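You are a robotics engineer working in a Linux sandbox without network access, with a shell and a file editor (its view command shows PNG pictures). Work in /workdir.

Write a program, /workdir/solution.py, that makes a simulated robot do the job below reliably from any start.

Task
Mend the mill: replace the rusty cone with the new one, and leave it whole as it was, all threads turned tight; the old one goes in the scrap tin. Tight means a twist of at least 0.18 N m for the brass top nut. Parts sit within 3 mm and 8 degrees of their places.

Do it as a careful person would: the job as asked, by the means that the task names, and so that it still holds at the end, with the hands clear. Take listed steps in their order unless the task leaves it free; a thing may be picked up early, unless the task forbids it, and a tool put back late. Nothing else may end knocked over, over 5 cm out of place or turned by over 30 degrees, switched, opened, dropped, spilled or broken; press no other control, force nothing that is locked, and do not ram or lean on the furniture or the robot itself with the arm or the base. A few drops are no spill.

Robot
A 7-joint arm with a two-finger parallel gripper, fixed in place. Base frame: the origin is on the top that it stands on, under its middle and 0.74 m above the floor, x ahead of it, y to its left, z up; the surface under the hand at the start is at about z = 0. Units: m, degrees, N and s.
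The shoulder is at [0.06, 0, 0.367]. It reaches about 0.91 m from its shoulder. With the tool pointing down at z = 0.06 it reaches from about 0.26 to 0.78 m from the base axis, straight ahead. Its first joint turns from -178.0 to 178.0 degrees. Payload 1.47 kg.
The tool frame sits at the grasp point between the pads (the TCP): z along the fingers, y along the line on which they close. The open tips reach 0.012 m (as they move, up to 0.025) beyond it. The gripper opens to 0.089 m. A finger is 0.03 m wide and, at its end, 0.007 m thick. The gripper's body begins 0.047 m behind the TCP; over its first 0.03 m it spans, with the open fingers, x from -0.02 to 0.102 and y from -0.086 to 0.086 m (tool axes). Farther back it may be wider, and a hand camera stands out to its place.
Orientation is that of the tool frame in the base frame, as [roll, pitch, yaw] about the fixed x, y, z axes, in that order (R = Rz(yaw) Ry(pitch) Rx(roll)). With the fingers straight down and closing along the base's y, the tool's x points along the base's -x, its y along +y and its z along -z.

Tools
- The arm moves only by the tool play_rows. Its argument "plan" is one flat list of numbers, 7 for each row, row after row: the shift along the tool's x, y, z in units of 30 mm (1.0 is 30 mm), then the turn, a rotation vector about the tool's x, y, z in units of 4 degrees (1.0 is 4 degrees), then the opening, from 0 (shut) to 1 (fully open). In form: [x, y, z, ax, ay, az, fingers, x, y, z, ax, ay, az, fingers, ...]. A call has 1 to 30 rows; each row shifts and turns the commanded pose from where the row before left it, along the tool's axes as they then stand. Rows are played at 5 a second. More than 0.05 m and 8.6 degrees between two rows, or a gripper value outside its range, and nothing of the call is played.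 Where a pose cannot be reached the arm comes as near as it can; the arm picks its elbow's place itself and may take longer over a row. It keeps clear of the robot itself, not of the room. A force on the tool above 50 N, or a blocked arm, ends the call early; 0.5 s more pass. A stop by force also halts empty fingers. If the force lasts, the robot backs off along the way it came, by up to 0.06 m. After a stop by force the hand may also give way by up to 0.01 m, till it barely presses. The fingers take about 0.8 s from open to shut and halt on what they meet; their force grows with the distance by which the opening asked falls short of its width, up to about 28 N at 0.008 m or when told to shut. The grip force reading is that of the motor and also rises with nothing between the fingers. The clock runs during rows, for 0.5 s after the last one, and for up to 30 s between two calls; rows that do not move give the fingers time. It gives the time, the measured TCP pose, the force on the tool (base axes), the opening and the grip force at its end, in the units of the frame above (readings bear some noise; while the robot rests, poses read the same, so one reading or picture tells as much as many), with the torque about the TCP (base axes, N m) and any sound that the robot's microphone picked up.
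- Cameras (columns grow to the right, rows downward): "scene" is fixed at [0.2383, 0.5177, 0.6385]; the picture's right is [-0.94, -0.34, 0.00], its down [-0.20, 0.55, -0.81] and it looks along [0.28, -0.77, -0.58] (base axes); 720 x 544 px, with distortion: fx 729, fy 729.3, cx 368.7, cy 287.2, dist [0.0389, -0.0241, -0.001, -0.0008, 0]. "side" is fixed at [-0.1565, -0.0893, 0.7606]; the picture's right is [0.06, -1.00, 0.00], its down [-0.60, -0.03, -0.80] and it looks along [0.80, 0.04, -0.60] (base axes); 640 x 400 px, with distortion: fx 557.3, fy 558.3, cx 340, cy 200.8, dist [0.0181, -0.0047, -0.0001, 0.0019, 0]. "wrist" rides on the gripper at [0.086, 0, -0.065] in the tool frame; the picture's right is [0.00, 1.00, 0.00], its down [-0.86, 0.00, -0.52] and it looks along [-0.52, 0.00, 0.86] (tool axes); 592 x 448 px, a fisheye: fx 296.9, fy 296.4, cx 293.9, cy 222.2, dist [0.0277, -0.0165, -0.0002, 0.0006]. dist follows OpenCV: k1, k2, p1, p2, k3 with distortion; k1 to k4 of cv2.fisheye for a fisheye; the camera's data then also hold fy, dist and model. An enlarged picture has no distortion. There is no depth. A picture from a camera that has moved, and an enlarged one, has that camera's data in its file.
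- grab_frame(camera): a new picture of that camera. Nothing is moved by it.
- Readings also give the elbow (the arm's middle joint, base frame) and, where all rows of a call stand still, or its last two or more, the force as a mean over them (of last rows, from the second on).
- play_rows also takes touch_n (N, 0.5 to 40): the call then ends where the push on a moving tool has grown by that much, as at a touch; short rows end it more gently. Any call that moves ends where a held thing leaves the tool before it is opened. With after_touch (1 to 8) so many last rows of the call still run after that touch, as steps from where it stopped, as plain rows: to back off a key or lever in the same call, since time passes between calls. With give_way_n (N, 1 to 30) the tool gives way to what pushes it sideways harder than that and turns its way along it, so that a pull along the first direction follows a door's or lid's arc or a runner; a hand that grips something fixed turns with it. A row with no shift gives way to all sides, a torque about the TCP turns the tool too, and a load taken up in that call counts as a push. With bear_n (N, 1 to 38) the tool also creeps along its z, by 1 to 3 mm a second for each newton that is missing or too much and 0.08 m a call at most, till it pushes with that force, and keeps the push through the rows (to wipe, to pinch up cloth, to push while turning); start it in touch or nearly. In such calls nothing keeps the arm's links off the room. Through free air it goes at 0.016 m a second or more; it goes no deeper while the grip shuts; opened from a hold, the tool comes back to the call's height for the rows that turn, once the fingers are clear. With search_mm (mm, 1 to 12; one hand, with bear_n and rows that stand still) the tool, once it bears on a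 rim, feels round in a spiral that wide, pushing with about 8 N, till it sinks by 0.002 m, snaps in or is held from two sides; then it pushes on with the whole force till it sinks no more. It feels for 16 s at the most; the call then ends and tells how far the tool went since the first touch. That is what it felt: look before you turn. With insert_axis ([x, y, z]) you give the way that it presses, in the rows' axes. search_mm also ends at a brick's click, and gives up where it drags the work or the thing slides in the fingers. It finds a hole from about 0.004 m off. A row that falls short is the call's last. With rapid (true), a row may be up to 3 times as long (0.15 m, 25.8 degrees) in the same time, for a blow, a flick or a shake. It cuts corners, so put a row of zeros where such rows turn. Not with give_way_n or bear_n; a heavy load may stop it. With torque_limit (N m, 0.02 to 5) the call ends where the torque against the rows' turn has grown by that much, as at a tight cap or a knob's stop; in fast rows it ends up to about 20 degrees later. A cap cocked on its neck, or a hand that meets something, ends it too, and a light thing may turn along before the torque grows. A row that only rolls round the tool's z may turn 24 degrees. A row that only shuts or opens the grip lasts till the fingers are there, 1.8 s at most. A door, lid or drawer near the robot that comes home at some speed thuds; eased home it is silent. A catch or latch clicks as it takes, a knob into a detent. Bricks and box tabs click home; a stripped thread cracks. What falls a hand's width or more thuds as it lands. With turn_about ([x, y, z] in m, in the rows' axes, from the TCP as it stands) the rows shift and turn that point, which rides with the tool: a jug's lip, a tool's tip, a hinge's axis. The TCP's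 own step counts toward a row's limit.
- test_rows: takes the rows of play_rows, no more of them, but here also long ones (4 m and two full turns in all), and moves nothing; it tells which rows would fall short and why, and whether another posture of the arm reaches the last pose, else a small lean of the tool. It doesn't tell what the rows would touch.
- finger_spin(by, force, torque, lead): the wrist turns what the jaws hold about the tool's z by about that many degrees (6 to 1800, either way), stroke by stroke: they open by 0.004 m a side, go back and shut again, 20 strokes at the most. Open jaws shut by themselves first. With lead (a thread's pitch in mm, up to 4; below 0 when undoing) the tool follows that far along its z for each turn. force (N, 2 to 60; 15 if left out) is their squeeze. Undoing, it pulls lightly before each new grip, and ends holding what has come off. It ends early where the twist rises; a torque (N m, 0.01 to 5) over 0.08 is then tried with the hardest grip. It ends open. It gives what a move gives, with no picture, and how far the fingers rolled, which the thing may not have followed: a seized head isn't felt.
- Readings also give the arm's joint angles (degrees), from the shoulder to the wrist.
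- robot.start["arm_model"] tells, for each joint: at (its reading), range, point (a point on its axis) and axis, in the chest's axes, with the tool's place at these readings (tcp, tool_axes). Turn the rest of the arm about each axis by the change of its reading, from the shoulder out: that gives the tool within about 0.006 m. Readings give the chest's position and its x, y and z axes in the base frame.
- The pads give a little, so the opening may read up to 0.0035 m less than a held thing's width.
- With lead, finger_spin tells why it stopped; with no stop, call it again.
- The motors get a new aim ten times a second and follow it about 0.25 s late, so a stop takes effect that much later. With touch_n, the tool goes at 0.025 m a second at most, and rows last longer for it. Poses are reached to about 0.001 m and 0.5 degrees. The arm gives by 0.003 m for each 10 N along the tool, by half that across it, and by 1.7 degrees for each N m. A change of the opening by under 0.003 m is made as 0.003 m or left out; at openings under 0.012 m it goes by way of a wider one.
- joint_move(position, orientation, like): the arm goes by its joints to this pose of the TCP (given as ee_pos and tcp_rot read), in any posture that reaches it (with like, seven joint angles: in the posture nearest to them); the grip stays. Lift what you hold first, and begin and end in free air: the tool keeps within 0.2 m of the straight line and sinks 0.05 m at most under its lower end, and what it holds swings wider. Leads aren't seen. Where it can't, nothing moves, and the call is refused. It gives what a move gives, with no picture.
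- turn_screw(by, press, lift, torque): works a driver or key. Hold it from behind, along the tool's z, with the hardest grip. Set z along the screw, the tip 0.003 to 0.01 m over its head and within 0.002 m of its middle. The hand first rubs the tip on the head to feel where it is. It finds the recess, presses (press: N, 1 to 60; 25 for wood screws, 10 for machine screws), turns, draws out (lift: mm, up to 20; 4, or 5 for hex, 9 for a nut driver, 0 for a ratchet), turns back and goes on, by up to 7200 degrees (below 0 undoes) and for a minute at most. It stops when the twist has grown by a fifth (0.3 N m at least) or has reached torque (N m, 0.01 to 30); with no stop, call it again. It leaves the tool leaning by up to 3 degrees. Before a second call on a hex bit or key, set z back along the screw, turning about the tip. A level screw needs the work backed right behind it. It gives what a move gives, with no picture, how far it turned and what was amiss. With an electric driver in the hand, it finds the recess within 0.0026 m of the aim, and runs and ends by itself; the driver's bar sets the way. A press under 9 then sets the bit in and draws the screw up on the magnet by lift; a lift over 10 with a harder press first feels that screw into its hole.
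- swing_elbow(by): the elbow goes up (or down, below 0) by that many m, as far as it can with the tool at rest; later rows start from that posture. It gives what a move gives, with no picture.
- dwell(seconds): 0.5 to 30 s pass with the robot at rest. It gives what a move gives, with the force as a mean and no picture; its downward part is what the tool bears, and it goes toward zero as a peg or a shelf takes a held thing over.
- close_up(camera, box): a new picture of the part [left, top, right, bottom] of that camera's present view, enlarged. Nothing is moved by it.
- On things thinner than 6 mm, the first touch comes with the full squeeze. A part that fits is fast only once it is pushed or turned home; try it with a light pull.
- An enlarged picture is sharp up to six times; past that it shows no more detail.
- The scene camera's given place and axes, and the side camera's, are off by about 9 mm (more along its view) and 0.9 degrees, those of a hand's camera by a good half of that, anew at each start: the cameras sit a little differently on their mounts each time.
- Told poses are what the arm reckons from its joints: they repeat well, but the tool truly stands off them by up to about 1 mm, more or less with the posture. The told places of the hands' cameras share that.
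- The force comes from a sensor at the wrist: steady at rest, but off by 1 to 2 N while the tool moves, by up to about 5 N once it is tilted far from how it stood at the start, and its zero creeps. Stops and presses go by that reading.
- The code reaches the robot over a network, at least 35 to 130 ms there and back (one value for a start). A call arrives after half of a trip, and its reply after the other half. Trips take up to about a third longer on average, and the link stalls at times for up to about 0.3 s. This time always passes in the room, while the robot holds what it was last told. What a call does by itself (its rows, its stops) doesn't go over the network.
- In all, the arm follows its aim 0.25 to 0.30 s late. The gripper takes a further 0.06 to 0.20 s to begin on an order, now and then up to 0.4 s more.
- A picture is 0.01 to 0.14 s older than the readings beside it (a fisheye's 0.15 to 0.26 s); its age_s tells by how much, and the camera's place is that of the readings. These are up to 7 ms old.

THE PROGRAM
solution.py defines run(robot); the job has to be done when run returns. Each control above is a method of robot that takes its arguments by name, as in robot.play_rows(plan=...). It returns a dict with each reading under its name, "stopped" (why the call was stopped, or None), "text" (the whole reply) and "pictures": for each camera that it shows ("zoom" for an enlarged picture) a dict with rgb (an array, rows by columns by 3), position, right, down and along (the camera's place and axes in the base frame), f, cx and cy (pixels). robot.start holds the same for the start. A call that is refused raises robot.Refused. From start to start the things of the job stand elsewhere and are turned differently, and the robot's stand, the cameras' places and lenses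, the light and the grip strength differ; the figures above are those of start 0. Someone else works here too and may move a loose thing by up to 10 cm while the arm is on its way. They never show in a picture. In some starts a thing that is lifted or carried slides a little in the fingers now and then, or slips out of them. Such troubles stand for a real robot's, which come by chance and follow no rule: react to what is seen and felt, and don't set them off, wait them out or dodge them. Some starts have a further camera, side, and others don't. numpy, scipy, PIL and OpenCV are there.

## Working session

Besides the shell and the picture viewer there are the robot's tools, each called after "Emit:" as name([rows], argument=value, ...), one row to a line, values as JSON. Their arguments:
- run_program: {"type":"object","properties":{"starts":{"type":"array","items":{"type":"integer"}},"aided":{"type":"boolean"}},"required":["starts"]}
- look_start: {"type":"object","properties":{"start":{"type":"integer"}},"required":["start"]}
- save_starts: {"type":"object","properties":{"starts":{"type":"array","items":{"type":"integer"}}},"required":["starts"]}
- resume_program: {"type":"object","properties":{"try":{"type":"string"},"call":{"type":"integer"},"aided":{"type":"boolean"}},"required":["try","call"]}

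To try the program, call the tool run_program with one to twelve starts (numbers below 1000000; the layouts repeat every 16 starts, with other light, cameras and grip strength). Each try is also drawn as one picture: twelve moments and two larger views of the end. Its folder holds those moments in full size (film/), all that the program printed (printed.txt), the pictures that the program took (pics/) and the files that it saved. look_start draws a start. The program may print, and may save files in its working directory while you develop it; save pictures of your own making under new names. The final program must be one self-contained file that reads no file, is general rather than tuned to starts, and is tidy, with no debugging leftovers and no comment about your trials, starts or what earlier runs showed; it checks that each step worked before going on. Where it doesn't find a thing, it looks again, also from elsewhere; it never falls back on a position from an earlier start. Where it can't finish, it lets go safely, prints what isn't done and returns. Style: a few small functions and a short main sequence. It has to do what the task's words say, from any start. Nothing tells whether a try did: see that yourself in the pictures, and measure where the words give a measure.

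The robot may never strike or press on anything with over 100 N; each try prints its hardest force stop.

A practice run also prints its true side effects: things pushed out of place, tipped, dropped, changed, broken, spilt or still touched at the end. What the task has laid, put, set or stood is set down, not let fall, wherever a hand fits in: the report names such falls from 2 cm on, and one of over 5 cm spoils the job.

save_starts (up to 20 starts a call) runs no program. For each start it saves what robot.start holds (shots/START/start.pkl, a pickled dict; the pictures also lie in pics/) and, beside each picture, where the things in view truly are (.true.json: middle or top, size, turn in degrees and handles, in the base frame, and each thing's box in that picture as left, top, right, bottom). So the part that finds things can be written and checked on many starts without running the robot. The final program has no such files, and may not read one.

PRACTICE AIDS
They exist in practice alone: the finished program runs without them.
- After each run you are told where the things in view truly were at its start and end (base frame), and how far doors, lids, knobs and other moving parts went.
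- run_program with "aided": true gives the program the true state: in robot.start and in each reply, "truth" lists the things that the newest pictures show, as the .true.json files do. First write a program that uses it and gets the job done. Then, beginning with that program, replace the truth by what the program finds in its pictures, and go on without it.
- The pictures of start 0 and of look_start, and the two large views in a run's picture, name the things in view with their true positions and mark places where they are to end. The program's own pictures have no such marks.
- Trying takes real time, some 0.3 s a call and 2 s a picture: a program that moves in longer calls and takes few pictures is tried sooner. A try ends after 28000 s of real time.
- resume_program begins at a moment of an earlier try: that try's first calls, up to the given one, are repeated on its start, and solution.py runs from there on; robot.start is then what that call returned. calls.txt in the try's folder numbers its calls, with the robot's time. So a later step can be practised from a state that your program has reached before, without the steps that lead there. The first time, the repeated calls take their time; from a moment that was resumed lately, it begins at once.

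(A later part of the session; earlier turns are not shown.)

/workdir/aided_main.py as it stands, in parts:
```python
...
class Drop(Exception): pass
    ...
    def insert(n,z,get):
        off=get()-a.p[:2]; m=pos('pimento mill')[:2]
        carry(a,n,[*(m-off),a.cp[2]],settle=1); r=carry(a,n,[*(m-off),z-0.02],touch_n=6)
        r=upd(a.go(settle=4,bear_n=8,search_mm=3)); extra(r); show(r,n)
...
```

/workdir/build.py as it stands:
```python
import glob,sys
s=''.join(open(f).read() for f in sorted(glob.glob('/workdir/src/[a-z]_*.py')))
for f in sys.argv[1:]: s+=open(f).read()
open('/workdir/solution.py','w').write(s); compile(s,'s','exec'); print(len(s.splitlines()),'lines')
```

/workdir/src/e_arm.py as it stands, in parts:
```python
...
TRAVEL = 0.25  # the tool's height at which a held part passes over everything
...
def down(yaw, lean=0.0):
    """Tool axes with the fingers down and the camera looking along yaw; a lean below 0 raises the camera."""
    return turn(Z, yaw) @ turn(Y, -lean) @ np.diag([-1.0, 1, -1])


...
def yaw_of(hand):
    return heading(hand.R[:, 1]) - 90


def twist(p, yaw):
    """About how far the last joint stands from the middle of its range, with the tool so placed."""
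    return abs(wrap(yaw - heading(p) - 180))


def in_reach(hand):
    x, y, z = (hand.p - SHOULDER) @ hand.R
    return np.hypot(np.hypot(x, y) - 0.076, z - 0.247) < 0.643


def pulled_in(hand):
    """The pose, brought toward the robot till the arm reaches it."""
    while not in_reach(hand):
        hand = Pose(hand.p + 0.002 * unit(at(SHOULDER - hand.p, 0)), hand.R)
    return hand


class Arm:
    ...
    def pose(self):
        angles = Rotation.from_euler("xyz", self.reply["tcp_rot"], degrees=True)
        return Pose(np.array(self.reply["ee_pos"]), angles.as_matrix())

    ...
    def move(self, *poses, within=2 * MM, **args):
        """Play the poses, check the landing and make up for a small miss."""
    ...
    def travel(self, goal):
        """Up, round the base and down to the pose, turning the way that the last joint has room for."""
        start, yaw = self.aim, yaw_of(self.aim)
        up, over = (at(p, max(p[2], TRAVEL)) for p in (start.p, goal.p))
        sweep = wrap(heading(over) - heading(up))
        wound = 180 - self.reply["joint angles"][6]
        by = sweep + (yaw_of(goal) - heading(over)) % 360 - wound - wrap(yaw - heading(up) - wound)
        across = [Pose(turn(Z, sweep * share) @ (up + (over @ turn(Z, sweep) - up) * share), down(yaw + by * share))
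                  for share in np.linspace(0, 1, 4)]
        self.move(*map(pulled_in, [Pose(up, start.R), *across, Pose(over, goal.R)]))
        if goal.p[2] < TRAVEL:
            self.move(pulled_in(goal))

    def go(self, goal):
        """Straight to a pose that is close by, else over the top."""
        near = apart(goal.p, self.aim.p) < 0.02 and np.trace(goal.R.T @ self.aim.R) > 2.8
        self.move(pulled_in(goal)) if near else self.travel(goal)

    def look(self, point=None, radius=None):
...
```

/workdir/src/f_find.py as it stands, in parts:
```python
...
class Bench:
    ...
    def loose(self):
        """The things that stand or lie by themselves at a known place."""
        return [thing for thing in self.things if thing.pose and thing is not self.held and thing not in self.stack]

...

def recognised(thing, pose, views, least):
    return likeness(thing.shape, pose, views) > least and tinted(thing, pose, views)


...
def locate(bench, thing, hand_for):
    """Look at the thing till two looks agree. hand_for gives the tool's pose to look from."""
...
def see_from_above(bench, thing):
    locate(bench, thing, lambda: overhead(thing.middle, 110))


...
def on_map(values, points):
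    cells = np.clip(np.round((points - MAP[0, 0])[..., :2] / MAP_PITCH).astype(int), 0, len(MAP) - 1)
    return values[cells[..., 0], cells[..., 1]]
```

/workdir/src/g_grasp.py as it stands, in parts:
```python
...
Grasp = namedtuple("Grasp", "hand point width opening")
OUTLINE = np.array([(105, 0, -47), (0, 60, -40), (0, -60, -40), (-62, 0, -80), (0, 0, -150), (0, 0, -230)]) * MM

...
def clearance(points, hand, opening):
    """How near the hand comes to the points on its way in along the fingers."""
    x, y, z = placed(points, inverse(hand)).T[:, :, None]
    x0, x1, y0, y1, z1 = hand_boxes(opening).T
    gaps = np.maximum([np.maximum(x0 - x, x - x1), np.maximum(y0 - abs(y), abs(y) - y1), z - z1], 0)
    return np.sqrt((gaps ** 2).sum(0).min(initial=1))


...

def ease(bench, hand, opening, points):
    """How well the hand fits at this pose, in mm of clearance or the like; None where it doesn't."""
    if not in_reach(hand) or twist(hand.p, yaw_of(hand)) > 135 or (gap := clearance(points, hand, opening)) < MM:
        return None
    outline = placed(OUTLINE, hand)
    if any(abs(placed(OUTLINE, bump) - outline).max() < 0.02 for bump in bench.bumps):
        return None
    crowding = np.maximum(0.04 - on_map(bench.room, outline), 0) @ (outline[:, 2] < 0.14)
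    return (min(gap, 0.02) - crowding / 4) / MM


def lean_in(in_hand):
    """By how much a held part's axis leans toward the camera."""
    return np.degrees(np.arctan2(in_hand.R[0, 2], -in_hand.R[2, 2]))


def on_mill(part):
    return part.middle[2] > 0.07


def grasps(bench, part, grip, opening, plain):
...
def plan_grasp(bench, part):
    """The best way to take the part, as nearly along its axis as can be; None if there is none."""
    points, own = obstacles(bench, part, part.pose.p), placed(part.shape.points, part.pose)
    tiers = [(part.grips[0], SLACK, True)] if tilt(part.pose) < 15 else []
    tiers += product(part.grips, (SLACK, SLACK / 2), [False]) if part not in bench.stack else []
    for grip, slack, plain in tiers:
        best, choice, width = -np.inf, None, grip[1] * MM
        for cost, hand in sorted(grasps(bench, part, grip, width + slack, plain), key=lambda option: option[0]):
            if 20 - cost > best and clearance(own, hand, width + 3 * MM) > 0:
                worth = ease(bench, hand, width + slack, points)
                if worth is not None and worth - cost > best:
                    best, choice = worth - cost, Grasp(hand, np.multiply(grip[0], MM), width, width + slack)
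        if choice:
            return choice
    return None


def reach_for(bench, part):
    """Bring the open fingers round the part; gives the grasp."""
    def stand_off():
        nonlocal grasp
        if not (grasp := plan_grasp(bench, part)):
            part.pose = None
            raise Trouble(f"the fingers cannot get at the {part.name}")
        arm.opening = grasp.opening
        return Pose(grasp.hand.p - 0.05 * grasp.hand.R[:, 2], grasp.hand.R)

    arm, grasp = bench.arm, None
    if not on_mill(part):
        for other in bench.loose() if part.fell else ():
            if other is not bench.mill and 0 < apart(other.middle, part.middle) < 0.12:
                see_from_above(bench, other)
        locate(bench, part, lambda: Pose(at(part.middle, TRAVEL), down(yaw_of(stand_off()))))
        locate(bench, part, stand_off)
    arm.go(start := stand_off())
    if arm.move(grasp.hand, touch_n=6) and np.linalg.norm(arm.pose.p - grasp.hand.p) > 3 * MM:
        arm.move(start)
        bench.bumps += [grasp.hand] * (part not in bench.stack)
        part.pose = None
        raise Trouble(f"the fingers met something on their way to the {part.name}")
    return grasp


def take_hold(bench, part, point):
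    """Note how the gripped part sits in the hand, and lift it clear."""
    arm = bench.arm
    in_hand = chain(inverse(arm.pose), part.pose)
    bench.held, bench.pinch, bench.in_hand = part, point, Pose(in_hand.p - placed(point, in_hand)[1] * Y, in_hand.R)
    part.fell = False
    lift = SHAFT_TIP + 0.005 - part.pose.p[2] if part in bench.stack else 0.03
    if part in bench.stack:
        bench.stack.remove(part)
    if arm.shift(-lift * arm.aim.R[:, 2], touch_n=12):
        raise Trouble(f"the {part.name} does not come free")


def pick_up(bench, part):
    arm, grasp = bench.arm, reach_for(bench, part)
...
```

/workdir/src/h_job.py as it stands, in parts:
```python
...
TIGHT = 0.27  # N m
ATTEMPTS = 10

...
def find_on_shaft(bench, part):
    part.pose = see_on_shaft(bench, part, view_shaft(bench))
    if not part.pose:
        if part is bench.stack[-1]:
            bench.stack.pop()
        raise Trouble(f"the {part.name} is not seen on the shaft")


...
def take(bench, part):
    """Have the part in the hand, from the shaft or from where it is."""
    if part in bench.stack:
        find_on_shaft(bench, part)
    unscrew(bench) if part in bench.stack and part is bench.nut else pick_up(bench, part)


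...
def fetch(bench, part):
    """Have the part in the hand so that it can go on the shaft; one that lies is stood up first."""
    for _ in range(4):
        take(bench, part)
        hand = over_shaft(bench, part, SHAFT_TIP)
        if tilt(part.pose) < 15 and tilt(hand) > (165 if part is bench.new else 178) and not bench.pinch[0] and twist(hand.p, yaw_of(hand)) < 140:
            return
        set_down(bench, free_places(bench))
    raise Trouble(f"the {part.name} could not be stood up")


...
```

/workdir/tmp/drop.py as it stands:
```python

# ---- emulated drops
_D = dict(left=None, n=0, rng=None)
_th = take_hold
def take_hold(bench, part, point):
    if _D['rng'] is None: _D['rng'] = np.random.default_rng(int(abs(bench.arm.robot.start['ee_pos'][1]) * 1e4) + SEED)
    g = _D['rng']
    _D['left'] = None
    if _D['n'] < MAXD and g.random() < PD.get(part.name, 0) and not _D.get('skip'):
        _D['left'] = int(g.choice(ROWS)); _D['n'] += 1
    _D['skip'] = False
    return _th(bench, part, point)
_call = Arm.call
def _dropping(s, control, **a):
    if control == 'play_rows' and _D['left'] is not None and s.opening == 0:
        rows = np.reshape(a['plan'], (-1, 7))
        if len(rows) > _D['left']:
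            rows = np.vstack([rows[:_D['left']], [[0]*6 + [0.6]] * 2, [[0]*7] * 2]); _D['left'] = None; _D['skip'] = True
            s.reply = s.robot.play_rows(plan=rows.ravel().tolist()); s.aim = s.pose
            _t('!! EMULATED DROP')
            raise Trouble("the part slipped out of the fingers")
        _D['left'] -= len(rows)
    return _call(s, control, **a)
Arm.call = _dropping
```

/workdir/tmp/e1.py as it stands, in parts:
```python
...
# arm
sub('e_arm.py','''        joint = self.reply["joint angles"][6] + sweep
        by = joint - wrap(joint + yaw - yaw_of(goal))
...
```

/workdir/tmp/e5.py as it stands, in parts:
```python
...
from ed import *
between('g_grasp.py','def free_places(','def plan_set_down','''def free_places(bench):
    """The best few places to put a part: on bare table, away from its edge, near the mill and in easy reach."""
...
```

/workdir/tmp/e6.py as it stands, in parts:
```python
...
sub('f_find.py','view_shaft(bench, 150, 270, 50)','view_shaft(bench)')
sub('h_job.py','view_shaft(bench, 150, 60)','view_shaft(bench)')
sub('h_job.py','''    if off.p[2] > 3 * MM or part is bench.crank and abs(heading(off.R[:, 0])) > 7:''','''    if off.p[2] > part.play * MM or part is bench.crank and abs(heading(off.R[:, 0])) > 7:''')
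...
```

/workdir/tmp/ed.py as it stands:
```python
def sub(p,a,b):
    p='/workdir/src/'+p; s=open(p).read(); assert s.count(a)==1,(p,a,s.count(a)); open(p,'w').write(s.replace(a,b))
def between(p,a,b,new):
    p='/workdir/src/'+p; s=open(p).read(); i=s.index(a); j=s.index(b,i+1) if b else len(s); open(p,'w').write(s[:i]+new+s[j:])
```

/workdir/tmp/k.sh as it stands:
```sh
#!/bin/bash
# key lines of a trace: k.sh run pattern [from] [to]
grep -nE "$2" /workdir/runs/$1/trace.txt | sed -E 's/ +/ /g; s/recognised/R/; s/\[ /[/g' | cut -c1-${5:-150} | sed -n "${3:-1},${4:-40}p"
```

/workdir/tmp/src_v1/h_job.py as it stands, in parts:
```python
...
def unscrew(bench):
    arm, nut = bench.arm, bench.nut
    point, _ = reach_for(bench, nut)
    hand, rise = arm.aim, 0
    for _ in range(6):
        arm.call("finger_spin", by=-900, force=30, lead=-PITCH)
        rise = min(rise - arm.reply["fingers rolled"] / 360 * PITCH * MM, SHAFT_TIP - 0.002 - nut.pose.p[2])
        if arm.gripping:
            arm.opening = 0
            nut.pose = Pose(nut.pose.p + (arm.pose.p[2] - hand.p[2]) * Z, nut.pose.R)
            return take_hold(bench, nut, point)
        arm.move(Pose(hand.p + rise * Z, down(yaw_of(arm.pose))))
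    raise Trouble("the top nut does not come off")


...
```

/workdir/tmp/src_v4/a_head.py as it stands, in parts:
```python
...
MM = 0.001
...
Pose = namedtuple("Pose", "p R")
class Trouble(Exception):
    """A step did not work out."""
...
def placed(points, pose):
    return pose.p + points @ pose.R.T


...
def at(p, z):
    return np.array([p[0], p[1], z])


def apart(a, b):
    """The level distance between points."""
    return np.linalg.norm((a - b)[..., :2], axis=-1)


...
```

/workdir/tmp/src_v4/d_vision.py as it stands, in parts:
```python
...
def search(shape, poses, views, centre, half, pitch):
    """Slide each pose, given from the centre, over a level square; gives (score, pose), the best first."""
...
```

```bash
cd /workdir && python3 - <<'E'
import sys; sys.path.insert(0,'tmp')
from ed import *
sub('e_arm.py','''        if goal.p[2] < TRAVEL:
            self.move(pulled_in(goal))
''','''        if goal.p[2] < TRAVEL:
            self.creep(goal)

    def creep(self, goal):
        """Slowly to the pose, ready to stop at a touch."""
        if self.move(pulled_in(goal), touch_n=8):
            raise Trouble("the hand met something on its way")
''')
sub('e_arm.py','self.move(pulled_in(goal)) if near else self.travel(goal)','self.creep(goal) if near else self.travel(goal)')
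between('g_grasp.py','def ease(','def lean_in','''def ease(bench, hand, opening, points):
    """How well the hand fits at this pose, in mm of clearance or the like; None where it doesn't."""
    back, outline = Pose(hand.p - at(0.05 * hand.R[:, 2], 0), hand.R), placed(OUTLINE, hand)
    if not (in_reach(hand) and in_reach(back)) or twist(hand.p, yaw_of(hand)) > 135 or (gap := clearance(points, hand, opening)) < MM:
        return None
    if any(abs(placed(OUTLINE, bump) - outline).max() < 0.02 for bump in bench.bumps):
        return None
    crowding = np.maximum(0.04 - on_map(bench.room, outline), 0) @ (outline[:, 2] < 0.14)
    overhang = max(0.08 - on_map(bench.inland, outline[-1]), 0)
    return (min(gap, 0.02) - crowding / 4 - overhang) / MM


def chancy(bench, hand, opening):
    """Whether the fingers would come down off the bare table, or where they have met something before."""
    corners = placed(np.array([*product((-0.015, 0.015), np.array([-1, 1]) * (opening / 2 + 0.008), (0.024, -0.03))]), hand)
    cluttered = (on_map(bench.room, corners) < 0) & (corners[:, 2] < 0.08)
    return cluttered.any() or any(np.linalg.norm(bump.p - hand.p) < 0.025 for bump in bench.bumps)


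''')
sub('g_grasp.py','(0, 0, -150), (0, 0, -230)]) * MM','(0, 0, -150), (0, 0, -280)]) * MM')
sub('g_grasp.py','''    for grip, slack, plain in tiers:
''','''    for wary, (grip, slack, plain) in product((True, False), tiers):
''')
sub('g_grasp.py','''            if 20 - cost > best and clearance(own''','''            if 20 - cost > best and not (wary and chancy(bench, hand, width + slack)) and clearance(own''')
between('g_grasp.py','def reach_for','def take_hold','''def reach_for(bench, part):
    """Bring the open fingers round the part; gives the grasp. One that fails is noted, so that the next is another."""
    def stand_off():
        nonlocal grasp
        if not (grasp := plan_grasp(bench, part)):
            raise Trouble(f"the fingers cannot get at the {part.name}")
        arm.opening = grasp.opening
        return Pose(grasp.hand.p - 0.05 * grasp.hand.R[:, 2], grasp.hand.R)

    arm, grasp = bench.arm, None
    try:
        if not on_mill(part):
            locate(bench, part, lambda: Pose(at(part.middle, TRAVEL), down(yaw_of(stand_off()))))
            if grasp.hand.R[2, 0] > -0.3:  # a lowered camera sees the table too flatly to measure
                locate(bench, part, stand_off)
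        arm.go(start := stand_off())
        if arm.move(grasp.hand, touch_n=6) and np.linalg.norm(arm.pose.p - grasp.hand.p) > 3 * MM:
            arm.move(start)
            raise Trouble(f"the fingers met something on their way to the {part.name}")
    except Trouble:
        bench.bumps += [grasp.hand] if grasp and part not in bench.stack else []
        part.pose = None
        raise
    return grasp


''')
sub('h_job.py','''    if part in bench.stack:
        find_on_shaft(bench, part)
''','''    if part in bench.stack:
        find_on_shaft(bench, part)
    elif part.fell and not on_mill(part):
        for other in bench.loose():
            if other is not bench.mill and 0 < apart(other.middle, part.middle) < 0.12:
                see_from_above(bench, other)
''')
sub('h_job.py','''    for _ in range(4):
        take(bench, part)''','''    for _ in range(6):
        take(bench, part)''')
sub('h_job.py','ATTEMPTS = 10','ATTEMPTS = 20')
E
sed -n 1,60p tmp/t_map4.py; n=$(grep -n "left the tool" runs/022_start52/trace.txt | head -1 | cut -d: -f1);  grep -nE "TROUBLE|DROP" -B2 runs/022_start52/trace.txt | sed -E 's/ +/ /g; s/recognised/R/; s/j \[[^]]*\]//' | cut -c1-120 | head -14;  sed -n "$((n-12)),$((n))p" runs/022_start52/trace.txt | grep -v " pic " | sed -E 's/ +/ /g; s/recognised/R/; s/j \[[^]]*\]//' | cut -c1-150
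```

```text
import sys; sys.path.insert(0,'/workdir/tmp')
from dev import *
out=pickle.load(open('/workdir/tmp/maps.pkl','rb')); ims=[]
for n,o in sorted(out.items()):
    old=Arm.__init__; Arm.__init__=lambda s,r:None; b=Bench(None); Arm.__init__=old
    for e in o['frames']: e['pic']['rgb']=cv2.imdecode(e['pic']['rgb'],1)
    b.frames=[V(e,np.zeros(6)) for e in o['frames'][:3]]; outline_table(b); first=b.inland>0.13
    for t in b.things: t.pose=o['st']['poses'][t.name] and Pose(*o['st']['poses'][t.name])
    b.frames=[V(e,o['st']['mount']) for e in o['frames'][-12:]]; map_table(b); room=b.room
    im=np.zeros(room.shape+(3,),np.uint8); im[...,1]=np.clip(room*2000,0,200)+50*(room>0); im[...,0]=np.where(room<0,70,0)
    for m,c in ((b.inland>0.13,(255,255,0)),(first,(255,0,255))): cv2.drawContours(im,cv2.findContours(np.uint8(m),0,1)[0],-1,c,1)
    def dot(p,c,r):
        i,j=np.round((p[:2]+.9)/.004).astype(int); cv2.circle(im,(int(j),int(i)),r,c,-1)
    for t in b.loose(): dot(t.pose.p,(255,255,255),4)
    for p in free_places(b): dot(p,(0,0,255),2)
    dot(0*Z,(255,255,255),2)
    im=im[::-1,::-1][20:320,130:430].copy(); cv2.putText(im,str(n),(5,30),0,1,(255,255,255),2); ims.append(im)
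show(ims,6,300)
67-== set_down cpu16 mb274
68-53 307s play_r [ 354.5 -565.5 250.1] y-115 l-0 F [ 0.6 -0.3 0.2] w0.0  
69:!! EMULATED DROP
70:!! TROUBLE the part slipped out of the fingers
--
107- see_held top nut True like 0.77 [-13.3 0. 15.6] lean 150.6 err [ 0.2 -0.3 1.8] y-171 t150
108-74 369s play_r [ 154.8 -545.6 250.2] y-183 l-60 F [ 2.2 -2.5 -0.6] w0.0  stopped in row 14: the held thing left the 
109:!! TROUBLE the part slipped out of the fingers
--
146-== set_down cpu59 mb301
147-103 465s play_r [ 389.2 -563.7 250. ] y-269 l-0 F [ 0.7 -0.3 0.1] w0.0  
148:!! EMULATED DROP
149:!! TROUBLE the part slipped out of the fingers
--
== put_aside top nut cpu28 mb283
 plan_grasp top nut t123 y-183 l-28 pt[0. 0. 7.] w26 at[-10. 0. 22.]
66 353s play_r [ 340.4 -560.2 249.7] y-184 l-28 F [ 1.3 -1.7 -0.3] w42.4  
67 354s play_r [ 340.5 -560.2 250.3] y-183 l-28 F [ 1.3 -1.6 -0.1] w42.4  
68 355s play_r [ 339.9 -559.8 179.4] y-183 l-28 F [ 1.6 -1.9 -0.3] w42.4  
69 358s play_r touch_n=6 [ 364.2 -562.1 135.8] y-183 l-28 F [ 1.3 -1.5 -0.3] w42.4  
70 359s play_r [ 364.1 -562.2 135.9] y-183 l-28 F [ 1.5 -2. -0.2] w26.8  
71 361s play_r touch_n=12 [ 349.5 -560.9 162.1] y-184 l-28 F [ 1.7 -1.7 -0.9] w26.8  
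== set_down cpu29 mb283
72 365s play_r [ 171.3 -546.7 250.6] y-183 l0 F [ 0.6 -0.3 -0.2] w26.8  
 see_held top nut True like 0.77 [-13.3 0. 15.6] lean 150.6 err [ 0.2 -0.3 1.8] y-171 t150
74 369s play_r [ 154.8 -545.6 250.2] y-183 l-60 F [ 2.2 -2.5 -0.6] w0.0  stopped in row 14: the held thing left the tool
```

```bash
cd /workdir && cat > tmp/t_drops.py <<'E'
import re,glob,pickle,numpy as np,os
N={'crank':'mill crank','top nut':'brass top nut','rusty cone':'rusty cone','new cone':'new cone'}
rows=[]
for run in sorted(glob.glob('/workdir/runs/01[7-9]*')+glob.glob('/workdir/runs/02*')):
    L=open(run+'/trace.txt').read().split('\n'); part=None; p=None; mill=None
    for i,l in enumerate(L):
        m=re.match(r'\s+plan_grasp (crank|top nut|rusty cone|new cone)',l)
        if m: part=m[1]
        m=re.search(r'recognised mill True.*?\] \[\s*(\S+)\s+(\S+)',l)
        if m: mill=np.array([float(m[1]),float(m[2])])
        m=re.match(r'\d+ \d+s \w+ .*?\[\s*([-\d.]+)\s+([-\d.]+)\s+([-\d.]+)\s*\]',l)
        if m: p=np.array(m.groups(),float)
        if 'TROUBLE the part slipped' in l:
            real='EMULATED' not in L[i-1]; end='lost'
            for k in L[i+1:]:
                m=re.search(r'(recognised|see_on_shaft) '+part+r' (True|like).*?\[\s*([-\d.]+)\s+([-\d.]+)\s+([-\d.]+)\s*\] y\S+ t\S+ err \[\s*([-\d.]+)\s+([-\d.]+)\s+([-\d.]+)\s*\] y\S+ t(\d+)',k)
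                if m:
                    q=np.array(m.groups()[2:5],float)-np.array(m.groups()[5:8],float); end=f'moved {np.linalg.norm(q[:2]-p[:2]):4.0f} z{q[2]:4.0f} t{m[9]}'; break
            rows.append(f"{part:10s} z{p[2]:3.0f} mill{np.linalg.norm(p[:2]-mill):4.0f} {'R' if real else 'e'} {end} {os.path.basename(run)[1:]}")
print('\n'.join(sorted(rows)))
E
python3 tmp/t_drops.py
```

```text
Traceback (most recent call last):
  File "/workdir/tmp/t_drops.py", line 16, in <module>
    m=re.search(r'(recognised|see_on_shaft) '+part+r' (True|like).*?\[\s*([-\d.]+)\s+([-\d.]+)\s+([-\d.]+)\s*\] y\S+ t\S+ err \[\s*([-\d.]+)\s+([-\d.]+)\s+([-\d.]+)\s*\] y\S+ t(\d+)',k)
                ~~~~~~~~~~~~~~~~~~~~~~~~~~~~~^~~~~
TypeError: can only concatenate str (not "NoneType") to str
```

```bash
cd /workdir && sed -i "s/if 'TROUBLE the part slipped' in l:/if 'TROUBLE the part slipped' in l and part and mill is not None:/" tmp/t_drops.py && python3 tmp/t_drops.py
```

```text
crank      z 57 mill 245 R moved   32 z  17 t0 21_start54
crank      z121 mill 204 e moved  119 z  13 t76 19_start35
crank      z154 mill 246 e moved   69 z  13 t76 22_start57
crank      z249 mill   0 e lost 19_start29
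crank      z249 mill  71 e moved  216 z  13 t76 21_start53
crank      z249 mill 226 e moved  117 z  17 t0 19_start35
crank      z250 mill   1 e lost 22_start52
crank      z250 mill  80 e moved  113 z  13 t76 18_start30
crank      z250 mill 119 e moved  134 z   9 t163 22_start56
crank      z250 mill 122 R moved   42 z  17 t0 21_start48
crank      z250 mill 179 e moved  103 z  11 t166 22_start55
crank      z250 mill 229 e moved   48 z   9 t163 19_start31
crank      z250 mill 230 e moved   63 z  17 t76 18_start31
crank      z250 mill 318 e moved  145 z  13 t76 22_start57
new cone   z 81 mill 388 R moved    2 z  26 t0 20_start47
new cone   z 82 mill 251 R moved    3 z  26 t0 21_start50
new cone   z153 mill 411 e moved   39 z  12 t97 21_start50
new cone   z182 mill 141 e lost 18_start29
new cone   z187 mill   0 R lost 19_start31
new cone   z202 mill 282 R moved   58 z  12 t97 20_start47
new cone   z250 mill 163 e moved   46 z  12 t97 21_start49
new cone   z250 mill 163 e moved   56 z  12 t97 19_start33
new cone   z250 mill 364 e moved    3 z  26 t0 19_start28
new cone   z250 mill 364 e moved  113 z  12 t97 18_start28
new cone   z251 mill 156 R moved   62 z  12 t97 21_start50
new cone   z251 mill 221 e moved  163 z  12 t97 21_start53
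rusty cone z249 mill  54 e moved  113 z  12 t97 21_start48
rusty cone z249 mill 233 e moved    0 z  30 t0 21_start54
rusty cone z250 mill  56 e moved   65 z  12 t97 22_start48
rusty cone z250 mill  91 e moved  120 z  16 t97 18_start32
rusty cone z250 mill  91 e moved  134 z  12 t97 19_start32
top nut    z190 mill 202 R moved   15 z  13 t90 22_start48
top nut    z199 mill 357 R moved   61 z  11 t0 18_start33
top nut    z249 mill 158 e moved   58 z  13 t90 18_start33
top nut    z250 mill   0 e moved    0 z 169 t0 18_start31
top nut    z250 mill   0 e moved    1 z 169 t0 19_start31
top nut    z250 mill   1 e moved    0 z 169 t0 18_start29
top nut    z250 mill   1 e moved    1 z 169 t0 18_start30
top nut    z250 mill   9 e moved  148 z  11 t0 18_start32
top nut    z250 mill  10 e moved  177 z-727 t90 19_start32
top nut    z250 mill  13 e moved  134 z  11 t146 21_start54
top nut    z250 mill  25 e moved   10 z 107 t147 18_start33
top nut    z250 mill  25 e moved   14 z 108 t144 19_start33
top nut    z250 mill  34 e moved    9 z 108 t141 21_start52
top nut    z250 mill  34 e moved   15 z 109 t122 22_start52
top nut    z250 mill  35 e moved   15 z 108 t140 21_start52
top nut    z250 mill  38 e moved   17 z 110 t121 22_start55
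top nut    z250 mill  43 e moved  113 z  11 t146 19_start28
top nut    z250 mill  43 e moved  234 z  11 t0 18_start28
top nut    z250 mill  48 e moved  208 z  11 t0 22_start58
top nut    z250 mill  48 e moved  364 z  13 t90 22_start48
top nut    z250 mill 100 e moved    5 z  13 t90 21_start50
top nut    z250 mill 181 R moved   47 z  11 t146 22_start56
top nut    z250 mill 204 R lost 22_start48
top nut    z250 mill 234 R moved   54 z  11 t146 22_start52
top nut    z251 mill   0 e moved    0 z 169 t0 19_start29
top nut    z251 mill  11 R moved   10 z 169 t0 19_start29
top nut    z251 mill  50 e moved  101 z  11 t0 21_start48
top nut    z251 mill 252 R moved  242 z  13 t90 22_start48
```

```bash
cd /workdir && sed -i 's/20\], 8$/20], 14/' tmp/p1.py && cat tmp/p1.py && python3 build.py tmp/foot.py tmp/drop.py tmp/p1.py
```

```text
SEED, MAXD, PD, ROWS, ATTEMPTS = 5, 2, {"top nut": .4, "crank": .4, "rusty cone": .4, "new cone": .6}, [3, 5, 7, 9, 11, 13, 16, 20], 14
1330 lines
```

Emit:
run_program(starts=[48,57,59,60,61,63], aided=true)

```text
start 48: the program ran to its end; ended at 1362 s after 329 calls; force stops 0; side effects: none; picture: runs/023_start48/film.png
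truly, at the start (base frame, m): pimento mill middle [0.551, -0.009, 0.081], turned -97.0 degrees; new cone middle [0.508, -0.23, 0.026], turned -17.0 degrees; mill crank middle [0.547, -0.041, 0.155], turned -97.0 degrees; brass top nut middle [0.551, -0.009, 0.161], turned -97.0 degrees; rusty cone middle [0.551, -0.009, 0.112], turned -97.0 degrees; scrap tin top [0.401, -0.155, 0.004], turned -44.0 degrees; wooden pusher middle [0.33, -0.026, 0.035], turned -45.0 degrees; thumb nut middle [0.317, 0.054, 0.012], turned -45.0 degrees; crank grip middle [0.346, 0.134, 0.023], turned -45.0 degrees; grater drum middle [0.409, 0.185, 0.046], turned -45.0 degrees; thumb nut middle [0.273, 0.01, 0.012], turned -45.0 degrees; grater crank middle [0.423, 0.083, 0.016], turned 45.0 degrees; lock pin middle [0.25, 0.073, 0.009], turned -45.0 degrees; scrap tin middle [0.401, -0.155, 0.011], turned -44.0 degrees; green grater base middle [0.265, 0.258, 0.023], turned -45.0 degrees
truly, at the end (base frame, m): pimento mill middle [0.551, -0.008, 0.081], turned -96.0 degrees; new cone middle [0.551, -0.008, 0.112], turned -105.0 degrees; mill crank middle [0.549, -0.041, 0.155], turned -94.0 degrees; brass top nut middle [0.551, -0.008, 0.161], turned 173.0 degrees; rusty cone middle [0.398, -0.156, 0.016], turned 139.0 degrees; scrap tin top [0.401, -0.155, 0.004], turned -44.0 degrees; scrap tin middle [0.401, -0.155, 0.011], turned -44.0 degrees; wooden pusher middle [0.33, -0.026, 0.035], turned -45.0 degrees; thumb nut middle [0.273, 0.01, 0.012], turned -45.0 degrees; thumb nut middle [0.317, 0.054, 0.012], turned -45.0 degrees; grater crank middle [0.423, 0.083, 0.016], turned 45.0 degrees; lock pin middle [0.25, 0.073, 0.009], turned -45.0 degrees; crank grip middle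 [0.346, 0.134, 0.023], turned -45.0 degrees; grater drum middle [0.409, 0.185, 0.046], turned -45.0 degrees
Trouble: the part slipped out of the fingers
Trouble: the part slipped out of the fingers
Trouble: the part slipped out of the fingers

start 57: the program ran to its end; ended at 1390 s after 374 calls; force stops 0; side effects: none; picture: runs/023_start57/film.png
truly, at the start (base frame, m): pimento mill middle [0.387, -0.444, 0.081], turned -107.0 degrees; new cone middle [0.074, -0.564, 0.026], turned 14.0 degrees; mill crank middle [0.377, -0.476, 0.155], turned -107.0 degrees; brass top nut middle [0.387, -0.444, 0.161], turned -107.0 degrees; rusty cone middle [0.387, -0.445, 0.112], turned -107.0 degrees; scrap tin top [0.222, -0.419, 0.004], turned -46.0 degrees; wooden pusher middle [0.215, -0.302, 0.035], turned -90.0 degrees; thumb nut middle [0.262, -0.236, 0.012], turned -90.0 degrees; scrap tin middle [0.222, -0.419, 0.011], turned -46.0 degrees; grater crank middle [0.358, -0.29, 0.016], turned 0.0 degrees; thumb nut middle [0.2, -0.236, 0.012], turned -90.0 degrees; crank grip middle [0.34, -0.2, 0.023], turned -90.0 degrees; grater drum middle [0.42, -0.208, 0.046], turned -90.0 degrees; lock pin middle [0.228, -0.175, 0.009], turned -90.0 degrees
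truly, at the end (base frame, m): pimento mill middle [0.387, -0.445, 0.081], turned -107.0 degrees; new cone middle [0.386, -0.444, 0.112], turned -10.0 degrees; mill crank middle [0.376, -0.475, 0.155], turned -110.0 degrees; brass top nut middle [0.387, -0.445, 0.161], turned 125.0 degrees; rusty cone middle [0.221, -0.419, 0.03], turned 164.0 degrees; scrap tin top [0.222, -0.419, 0.004], turned -46.0 degrees; scrap tin middle [0.222, -0.419, 0.011], turned -46.0 degrees; wooden pusher middle [0.215, -0.302, 0.035], turned -90.0 degrees; thumb nut middle [0.2, -0.236, 0.012], turned -90.0 degrees; thumb nut middle [0.262, -0.236, 0.012], turned -90.0 degrees; grater crank middle [0.358, -0.29, 0.016], turned 0.0 degrees; crank grip middle [0.34, -0.2, 0.023], turned -90.0 degrees; lock pin middle [0.228, -0.175, 0.009], turned -90.0 degrees; grater drum middle [0.42, -0.208, 0.046], turned -90.0 degrees; pimento mill leaflet middle [0.621, -0.47, 0.133], turned -89.0 degrees
Trouble: the part slipped out of the fingers
Trouble: the part slipped out of the fingers
Trouble: the part slipped out of the fingers
Trouble: the arm did not get where it was sent
Trouble: the arm did not get where it was sent
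Trouble: the part slipped out of the fingers

start 59: the program ran to its end; ended at 2675 s after 712 calls; force stops 0; side effects: grater pusher was pushed out of place; mill cone worn was dropped, not set down; picture: runs/023_start59/film.png
truly, at the start (base frame, m): pimento mill middle [0.341, -0.48, 0.081], turned -40.0 degrees; new cone middle [0.16, -0.73, 0.026], turned 32.0 degrees; mill crank middle [0.366, -0.502, 0.155], turned -40.0 degrees; brass top nut middle [0.341, -0.48, 0.161], turned -40.0 degrees; rusty cone middle [0.341, -0.48, 0.112], turned -40.0 degrees; scrap tin top [0.13, -0.555, 0.004], turned -30.0 degrees; grater drum middle [0.37, -0.258, 0.046], turned -90.0 degrees; crank grip middle [0.29, -0.25, 0.023], turned -90.0 degrees; grater crank middle [0.308, -0.34, 0.016], turned 0.0 degrees; thumb nut middle [0.212, -0.286, 0.012], turned -90.0 degrees; wooden pusher middle [0.165, -0.352, 0.035], turned -90.0 degrees; green grater base middle [0.32, -0.105, 0.023], turned -90.0 degrees; thumb nut middle [0.15, -0.286, 0.012], turned -90.0 degrees; lock pin middle [0.178, -0.225, 0.009], turned -90.0 degrees; pimento mill leaflet middle [0.574, -0.549, 0.133], turned -92.0 degrees; coconut grater leaflet middle [0.584, -0.07, 0.133], turned -90.0 degrees
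truly, at the end (base frame, m): pimento mill middle [0.341, -0.479, 0.081], turned -42.0 degrees; new cone middle [0.341, -0.479, 0.112], turned 22.0 degrees; mill crank middle [0.364, -0.502, 0.155], turned -44.0 degrees; brass top nut middle [0.341, -0.479, 0.161], turned 172.0 degrees; rusty cone middle [-0.009, -0.342, 0.03], turned 71.0 degrees; scrap tin top [-0.008, -0.341, 0.004], turned -88.0 degrees; scrap tin middle [-0.008, -0.341, 0.011], turned -88.0 degrees; thumb nut middle [0.15, -0.286, 0.012], turned -90.0 degrees; lock pin middle [0.178, -0.225, 0.009], turned -90.0 degrees; thumb nut middle [0.212, -0.286, 0.012], turned -90.0 degrees; wooden pusher middle [0.247, -0.335, 0.035], turned 93.0 degrees; crank grip middle [0.29, -0.25, 0.023], turned -90.0 degrees; grater crank middle [0.308, -0.34, 0.016], turned 0.0 degrees; coconut chunk middle [0.175, -0.035, 0.012], turned -78.0 degrees; grater drum middle [0.37, -0.258, 0.046], turned -90.0 degrees
Trouble: the part slipped out of the fingers
Trouble: the part slipped out of the fingers
Trouble: the hand met something on its way
Trouble: the hand met something on its way
Trouble: the hand met something on its way
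Trouble: the fingers met something on their way to the top nut
Trouble: the rusty cone is not in the tin
Trouble: the part slipped out of the fingers
Trouble: the part slipped out of the fingers
Trouble: the part slipped out of the fingers

start 60: the program ran to its end; ended at 1452 s after 405 calls; force stops 0; side effects: none; picture: runs/023_start60/film.png
truly, at the start (base frame, m): pimento mill middle [0.097, -0.624, 0.081], turned -50.0 degrees; new cone middle [0.404, -0.427, 0.026], turned 142.0 degrees; mill crank middle [0.119, -0.649, 0.155], turned -50.0 degrees; brass top nut middle [0.097, -0.624, 0.161], turned -50.0 degrees; rusty cone middle [0.097, -0.624, 0.112], turned -50.0 degrees; scrap tin top [0.272, -0.48, 0.004], turned 20.0 degrees; wooden pusher middle [0.215, -0.352, 0.035], turned -90.0 degrees; thumb nut middle [0.2, -0.286, 0.012], turned -90.0 degrees; thumb nut middle [0.262, -0.286, 0.012], turned -90.0 degrees; scrap tin middle [0.272, -0.48, 0.011], turned 20.0 degrees; grater crank middle [0.358, -0.34, 0.016], turned 0.0 degrees; crank grip middle [0.34, -0.25, 0.023], turned -90.0 degrees; lock pin middle [0.229, -0.225, 0.009], turned -90.0 degrees
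truly, at the end (base frame, m): pimento mill middle [0.097, -0.624, 0.081], turned -50.0 degrees; new cone middle [0.098, -0.624, 0.112], turned -37.0 degrees; mill crank middle [0.118, -0.649, 0.155], turned -50.0 degrees; brass top nut middle [0.097, -0.624, 0.161], turned 140.0 degrees; rusty cone middle [0.271, -0.481, 0.03], turned -145.0 degrees; scrap tin top [0.272, -0.48, 0.004], turned 20.0 degrees; scrap tin middle [0.272, -0.48, 0.011], turned 20.0 degrees; wooden pusher middle [0.215, -0.352, 0.035], turned -89.0 degrees; grater crank middle [0.358, -0.34, 0.016], turned 0.0 degrees; thumb nut middle [0.262, -0.286, 0.012], turned -90.0 degrees; thumb nut middle [0.2, -0.286, 0.012], turned -90.0 degrees; crank grip middle [0.34, -0.25, 0.023], turned -90.0 degrees; grater drum middle [0.42, -0.258, 0.046], turned -90.0 degrees; lock pin middle [0.229, -0.225, 0.009], turned -90.0 degrees; pimento mill leaflet middle [0.599, -0.532, 0.133], turned -86.0 degrees
Trouble: the part slipped out of the fingers
Trouble: the part slipped out of the fingers
Trouble: the fingers met something on their way to the crank

start 61: the program ran to its end; ended at 1090 s after 281 calls; force stops 0; side effects: none; picture: runs/023_start61/film.png
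truly, at the start (base frame, m): pimento mill middle [0.359, -0.619, 0.081], turned -91.0 degrees; new cone middle [0.228, -0.631, 0.026], turned -77.0 degrees; mill crank middle [0.358, -0.652, 0.155], turned -91.0 degrees; brass top nut middle [0.359, -0.619, 0.161], turned -91.0 degrees; rusty cone middle [0.359, -0.619, 0.112], turned -91.0 degrees; scrap tin top [0.317, -0.411, 0.004], turned -132.0 degrees; wooden pusher middle [0.215, -0.302, 0.035], turned -90.0 degrees; thumb nut middle [0.2, -0.236, 0.012], turned -90.0 degrees; thumb nut middle [0.262, -0.236, 0.012], turned -90.0 degrees; scrap tin middle [0.317, -0.411, 0.011], turned -132.0 degrees; lock pin middle [0.229, -0.175, 0.009], turned -90.0 degrees; grater crank middle [0.358, -0.29, 0.016], turned 0.0 degrees; crank grip middle [0.34, -0.2, 0.023], turned -90.0 degrees
truly, at the end (base frame, m): pimento mill middle [0.359, -0.619, 0.081], turned -91.0 degrees; new cone middle [0.358, -0.62, 0.112], turned -27.0 degrees; mill crank middle [0.357, -0.652, 0.155], turned -94.0 degrees; brass top nut middle [0.359, -0.619, 0.161], turned -51.0 degrees; rusty cone middle [0.317, -0.412, 0.03], turned -48.0 degrees; scrap tin top [0.317, -0.411, 0.004], turned -132.0 degrees; scrap tin middle [0.317, -0.411, 0.011], turned -132.0 degrees; wooden pusher middle [0.215, -0.302, 0.035], turned -90.0 degrees; grater crank middle [0.358, -0.29, 0.016], turned 0.0 degrees; thumb nut middle [0.262, -0.236, 0.012], turned -90.0 degrees; pimento mill leaflet middle [0.568, -0.492, 0.133], turned -99.0 degrees; crank grip middle [0.34, -0.2, 0.023], turned -90.0 degrees; grater drum middle [0.42, -0.208, 0.046], turned -90.0 degrees; thumb nut middle [0.2, -0.236, 0.012], turned -90.0 degrees; lock pin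 middle [0.229, -0.175, 0.009], turned -90.0 degrees; green grater base middle [0.37, -0.055, 0.023], turned -90.0 degrees
Trouble: the part slipped out of the fingers
Trouble: the part slipped out of the fingers

start 63: the program ran to its end; ended at 1865 s after 457 calls; force stops 0; side effects: none; picture: runs/023_start63/film.png
truly, at the start (base frame, m): pimento mill middle [0.351, -0.439, 0.081], turned -95.0 degrees; new cone middle [0.238, -0.703, 0.026], turned -60.0 degrees; mill crank middle [0.348, -0.472, 0.155], turned -95.0 degrees; brass top nut middle [0.351, -0.439, 0.161], turned -95.0 degrees; rusty cone middle [0.351, -0.439, 0.112], turned -95.0 degrees; scrap tin top [0.207, -0.552, 0.004], turned 87.0 degrees; wooden pusher middle [0.165, -0.352, 0.035], turned -90.0 degrees; scrap tin middle [0.207, -0.552, 0.011], turned 87.0 degrees; grater crank middle [0.308, -0.34, 0.016], turned 0.0 degrees; thumb nut middle [0.212, -0.286, 0.012], turned -90.0 degrees; thumb nut middle [0.15, -0.286, 0.012], turned -90.0 degrees
truly, at the end (base frame, m): pimento mill middle [0.35, -0.438, 0.081], turned -90.0 degrees; new cone middle [0.433, -0.5, 0.012], turned -16.0 degrees; mill crank middle [0.042, -0.562, 0.017], turned -16.0 degrees; brass top nut middle [0.077, -0.436, 0.011], turned -41.0 degrees; rusty cone middle [0.207, -0.554, 0.03], turned 150.0 degrees; scrap tin top [0.207, -0.552, 0.004], turned 87.0 degrees; pimento mill leaflet middle [0.583, -0.526, 0.133], turned -85.0 degrees; grater crank middle [0.308, -0.34, 0.016], turned 0.0 degrees; grater drum middle [0.37, -0.258, 0.046], turned -90.0 degrees; scrap tin middle [0.207, -0.552, 0.011], turned 87.0 degrees; crank grip middle [0.29, -0.25, 0.023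], turned -90.0 degrees; wooden pusher middle [0.165, -0.352, 0.035], turned -90.0 degrees; thumb nut middle [0.212, -0.286, 0.012], turned -90.0 degrees; thumb nut middle [0.15, -0.286, 0.012], turned -90.0 degrees
Trouble: the part slipped out of the fingers
Trouble: the part slipped out of the fingers
Trouble: the fingers met something on their way to the new cone
Trouble: the fingers met something on their way to the new cone
Trouble: the hand met something on its way
Trouble: the fingers cannot get at the new cone
Trouble: the fingers cannot get at the new cone
Trouble: the fingers cannot get at the new cone
Trouble: the fingers cannot get at the new cone
Trouble: the fingers cannot get at the new cone
Trouble: the fingers cannot get at the new cone
Trouble: the fingers cannot get at the new cone
Trouble: the fingers cannot get at the new cone
Trouble: the fingers cannot get at the new cone
Not done: the mill is not confirmed whole and tight. On its shaft: [] The rusty cone is in the tin.
```

```bash
cd /workdir && tmp/k.sh 023_start59 "TROUBLE|DROP|scrap tin|== scrap|plan_grasp (top nut t[1-9]|rusty)|stopped in" 1 75 140 | sed -E 's/tint \[[^]]*\]//; s/j \[[^]]*\]//'
```

```text
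26:== survey scrap tin cpu8 mb261
37: R scrap tin True like 0.75  [131.9 -555.4 21.8] y59.8 t0.0 err [1.9 -0.4 10.8] y-30 t0
71:!! EMULATED DROP
72:!! TROUBLE the part slipped out of the fingers
128:98 474s play_r touch_n=3 [9.3 -395. 26.9] y-194 l-7 F [-0.7 0.3 1.3] w22.8  stopped in row 2: the force on th
134:== scrap rusty cone cpu41 mb297
146: plan_grasp rusty cone t0 y-240 l-0 pt[0. 0. 40.] w18 at[0. 0. 12.]
154: R scrap tin True like 0.90  [128.9 -554.6 21.8] y59.6 t0.0 err [-0.1 0.4 10.8] y-30 t0
156:!! EMULATED DROP
157:!! TROUBLE the part slipped out of the fingers
175: plan_grasp rusty cone t0 y60 l-0 pt[0. 0. 40.] w18 at[0. 0. 12.]
176:== scrap rusty cone cpu51 mb308
179: R scrap tin True like 0.90  [128.7 -554.8 21.8] y59.5 t0.0 err [-0.3 0.2 10.8] y-30 t0
183: plan_grasp rusty cone t0 y60 l-0 pt[0. 0. 40.] w18 at[0. 0. 12.]
187: plan_grasp rusty cone t0 y64 l-0 pt[0. 0. 40.] w18 at[0. 0. 12.]
191: plan_grasp rusty cone t0 y64 l-0 pt[0. 0. 40.] w18 at[0. 0. 12.]
198: R scrap tin True like 0.90  [128.7 -554.7 21.8] y59.6 t0.0 err [-0.3 0.3 10.8] y-30 t0
205:151 602s play_r touch_n=3 [126.3 -554.8 55.7] y-7 l0 F [0.3 -0.5 1. ] w17.5  stopped in row 2: the force on t
214: R scrap tin True like 0.91  [128.7 -555. 21.8] y59.6 t0.0 err [-0.3 -0. 10.8] y-30 t0
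240:173 657s play_r touch_n=3 [-30.1 -644.3 49.8] y-3 l-28 F [0.1 -0.6 0.8] w17.3  stopped in row 2: the force on
268:193 696s play_r touch_n=6 [340.9 -480.5 137.7] y-264 l1 F [1.3 0.2 0.9] w18.0  stopped in row 4: the force on t
325:235 811s play_r touch_n=6 [340.4 -480.9 185.9] y-220 l0 F [1.1 1.5 1.1] w22.8  stopped in row 1: the force on 
326:236 815s play_r bear_n=8 search_mm=3 [341.1 -479.8 164.2] y-220 l-0 F [0.1 0.2 1.3] w22.8  stopped in row 5: i
329:238 818s play_r touch_n=6 [341.2 -480. 164.2] y-220 l-0 F [-0.2 0.1 1.1] w22.8  stopped in row 2: the force on
347: R scrap tin True like 0.90  [128.7 -555. 21.8] y59.5 t0.0 err [-0.3 0. 10.8] y-30 t0
351: plan_grasp top nut t148 y62 l21 pt[0. 0. 7.] w26 at[10. 0. 14.]
355: plan_grasp top nut t148 y50 l7 pt[0. 0. 7.] w26 at[-0. 0. 14.]
365:263 887s play_r touch_n=8 [10. -404.2 87. ] y-1 l-60 F [0.3 -0.3 -0.6] w28.8  stopped in row 6: the force o
366:!! TROUBLE the hand met something on its way
375:269 911s play_r touch_n=8 [11.2 -404. 86.6] y-1 l-60 F [0. -0.1 -1.1] w28.8  stopped in row 6: the force on
376:!! TROUBLE the hand met something on its way
385:275 936s play_r touch_n=8 [10.6 -405.2 84.7] y-1 l-60 F [0.1 0.2 -1.1] w28.8  stopped in row 6: the force o
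386:!! TROUBLE the hand met something on its way
387:276 937s play_r touch_n=3 [11. -404.9 83.5] y-1 l-60 F [-0.1 -0.2 -0.6] w28.8  stopped in row 1: the force 
411: plan_grasp top nut t178 y83 l35 pt[0. 0. 7.] w26 at[-0. 0. 20.]
427: plan_grasp top nut t177 y82 l35 pt[0. 0. 7.] w26 at[0. 0. 20.]
440:314 1078s play_r touch_n=3 [15.3 -404. 46.7] y-0 l-60 F [0.2 0.8 1.7] w26.9  stopped in row 1: the force on
458: plan_grasp top nut t92 y-167 l35 pt[0. 0. 7.] w26 at[0. 0. 22.]
463: plan_grasp top nut t92 y-169 l35 pt[0. 0. 7.] w26 at[0. 0. 22.]
466:334 1150s play_r touch_n=6 [-22.2 -417.9 49.1] y-169 l35 F [-1.2 -0.5 2. ] w42.7  stopped in row 2: the for
468:!! TROUBLE the fingers met something on their way to the top nut
491: plan_grasp top nut t90 y-168 l-7 pt[0. 0. 7.] w26 at[10. 0. 22.]
495: plan_grasp top nut t90 y-168 l-14 pt[0. 0. 7.] w26 at[10. 0. 20.]
500: plan_grasp top nut t90 y-166 l-14 pt[0. 0. 7.] w26 at[10. 0. 20.]
512:364 1255s play_r touch_n=3 [21.5 -403.4 47. ] y-1 l-60 F [-0.2 0.3 1.1] w26.9  stopped in row 1: the force 
553:395 1341s play_r touch_n=6 [340.8 -481.2 183.7] y-265 l-0 F [0.3 0. 0.5] w25.7  stopped in row 2: the force on
585: R scrap tin False like 0.04  [110.6 -543.2 21.8] y67.2 t0.0 err [118.6 -202.2 10.8] y-88 t0
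586:== survey scrap tin cpu188 mb316
598: R scrap tin True like 0.81  [-8.6 -340.8 21.8] y1.4 t0.0 err [-0.6 0.2 10.8] y-88 t0
601: R scrap tin True like 0.91  [-8.7 -340.9 21.8] y1.6 t0.0 err [-0.7 0.1 10.8] y-88 t0
621:!! TROUBLE the rusty cone is not in the tin
652:472 1934s play_r [-36.6 -516.7 250.3] y-164 l-0 F [0.1 -0.5 0.3] w0.0  stopped in row 19: the held thing le
653:!! TROUBLE the part slipped out of the fingers
697:506 2046s play_r touch_n=3 [21.7 -457.9 27.9] y-172 l-7 F [-0.2 -0.1 0.4] w22.8  stopped in row 2: the forc
728:530 2103s play_r touch_n=3 [-36.3 -628.8 51.9] y-203 l0 F [0.1 -0.3 0.7] w17.3  stopped in row 2: the force 
734:== scrap rusty cone cpu230 mb316
735: plan_grasp rusty cone t97 y-9 l-0 pt[0. 0. 40.] w18 at[0. 0. 16.]
740: plan_grasp rusty cone t97 y-9 l-0 pt[0. 0. 40.] w18 at[0. 0. 16.]
744: plan_grasp rusty cone t97 y-9 l-0 pt[0. 0. 40.] w18 at[0. 0. 16.]
749:544 2138s play_r [155.9 -358.5 250.3] y-6 l0 F [-0.2 -0.3 0.4] w0.0  stopped in row 8: the held thing left 
750:!! TROUBLE the part slipped out of the fingers
769:== scrap rusty cone cpu239 mb316
770: plan_grasp rusty cone t97 y-266 l-14 pt[0. 0. 40.] w18 at[0. 0. 20.]
774: plan_grasp rusty cone t97 y-266 l-14 pt[0. 0. 40.] w18 at[0. 0. 20.]
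779: plan_grasp rusty cone t97 y-266 l-14 pt[0. 0. 40.] w18 at[-0. -0. 20.]
784:568 2198s play_r [211.9 -420.5 189.3] y-266 l-14 F [0. 0. 0.5] w0.0  stopped in row 5: the held thing left the
785:!! TROUBLE the part slipped out of the fingers
821:== scrap rusty cone cpu261 mb324
822: plan_grasp rusty cone t0 y-240 l-0 pt[0. 0. 40.] w18 at[0. 0. 12.]
826: plan_grasp rusty cone t0 y-244 l-0 pt[0. 0. 40.] w18 at[0. 0. 12.]
830: plan_grasp rusty cone t0 y-237 l-0 pt[0. 0. 40.] w18 at[0. 0. 12.]
837: R scrap tin True like 0.92  [-8.6 -341. 21.8] y1.6 t0.0 err [-0.6 -0. 10.8] y-88 t0
844:607 2308s play_r touch_n=3 [-8.5 -341.5 56.4] y19 l0 F [0.3 0.1 1.2] w18.0  stopped in row 2: the force on the
853: R scrap tin True like 0.92  [-8.8 -340.8 21.8] y1.5 t0.0 err [-0.8 0.2 10.8] y-88 t0
882:632 2354s play_r touch_n=6 [341. -480.3 151.7] y-265 l0 F [-0.1 0.6 0.9] w17.3  stopped in row 4: the force on 
```

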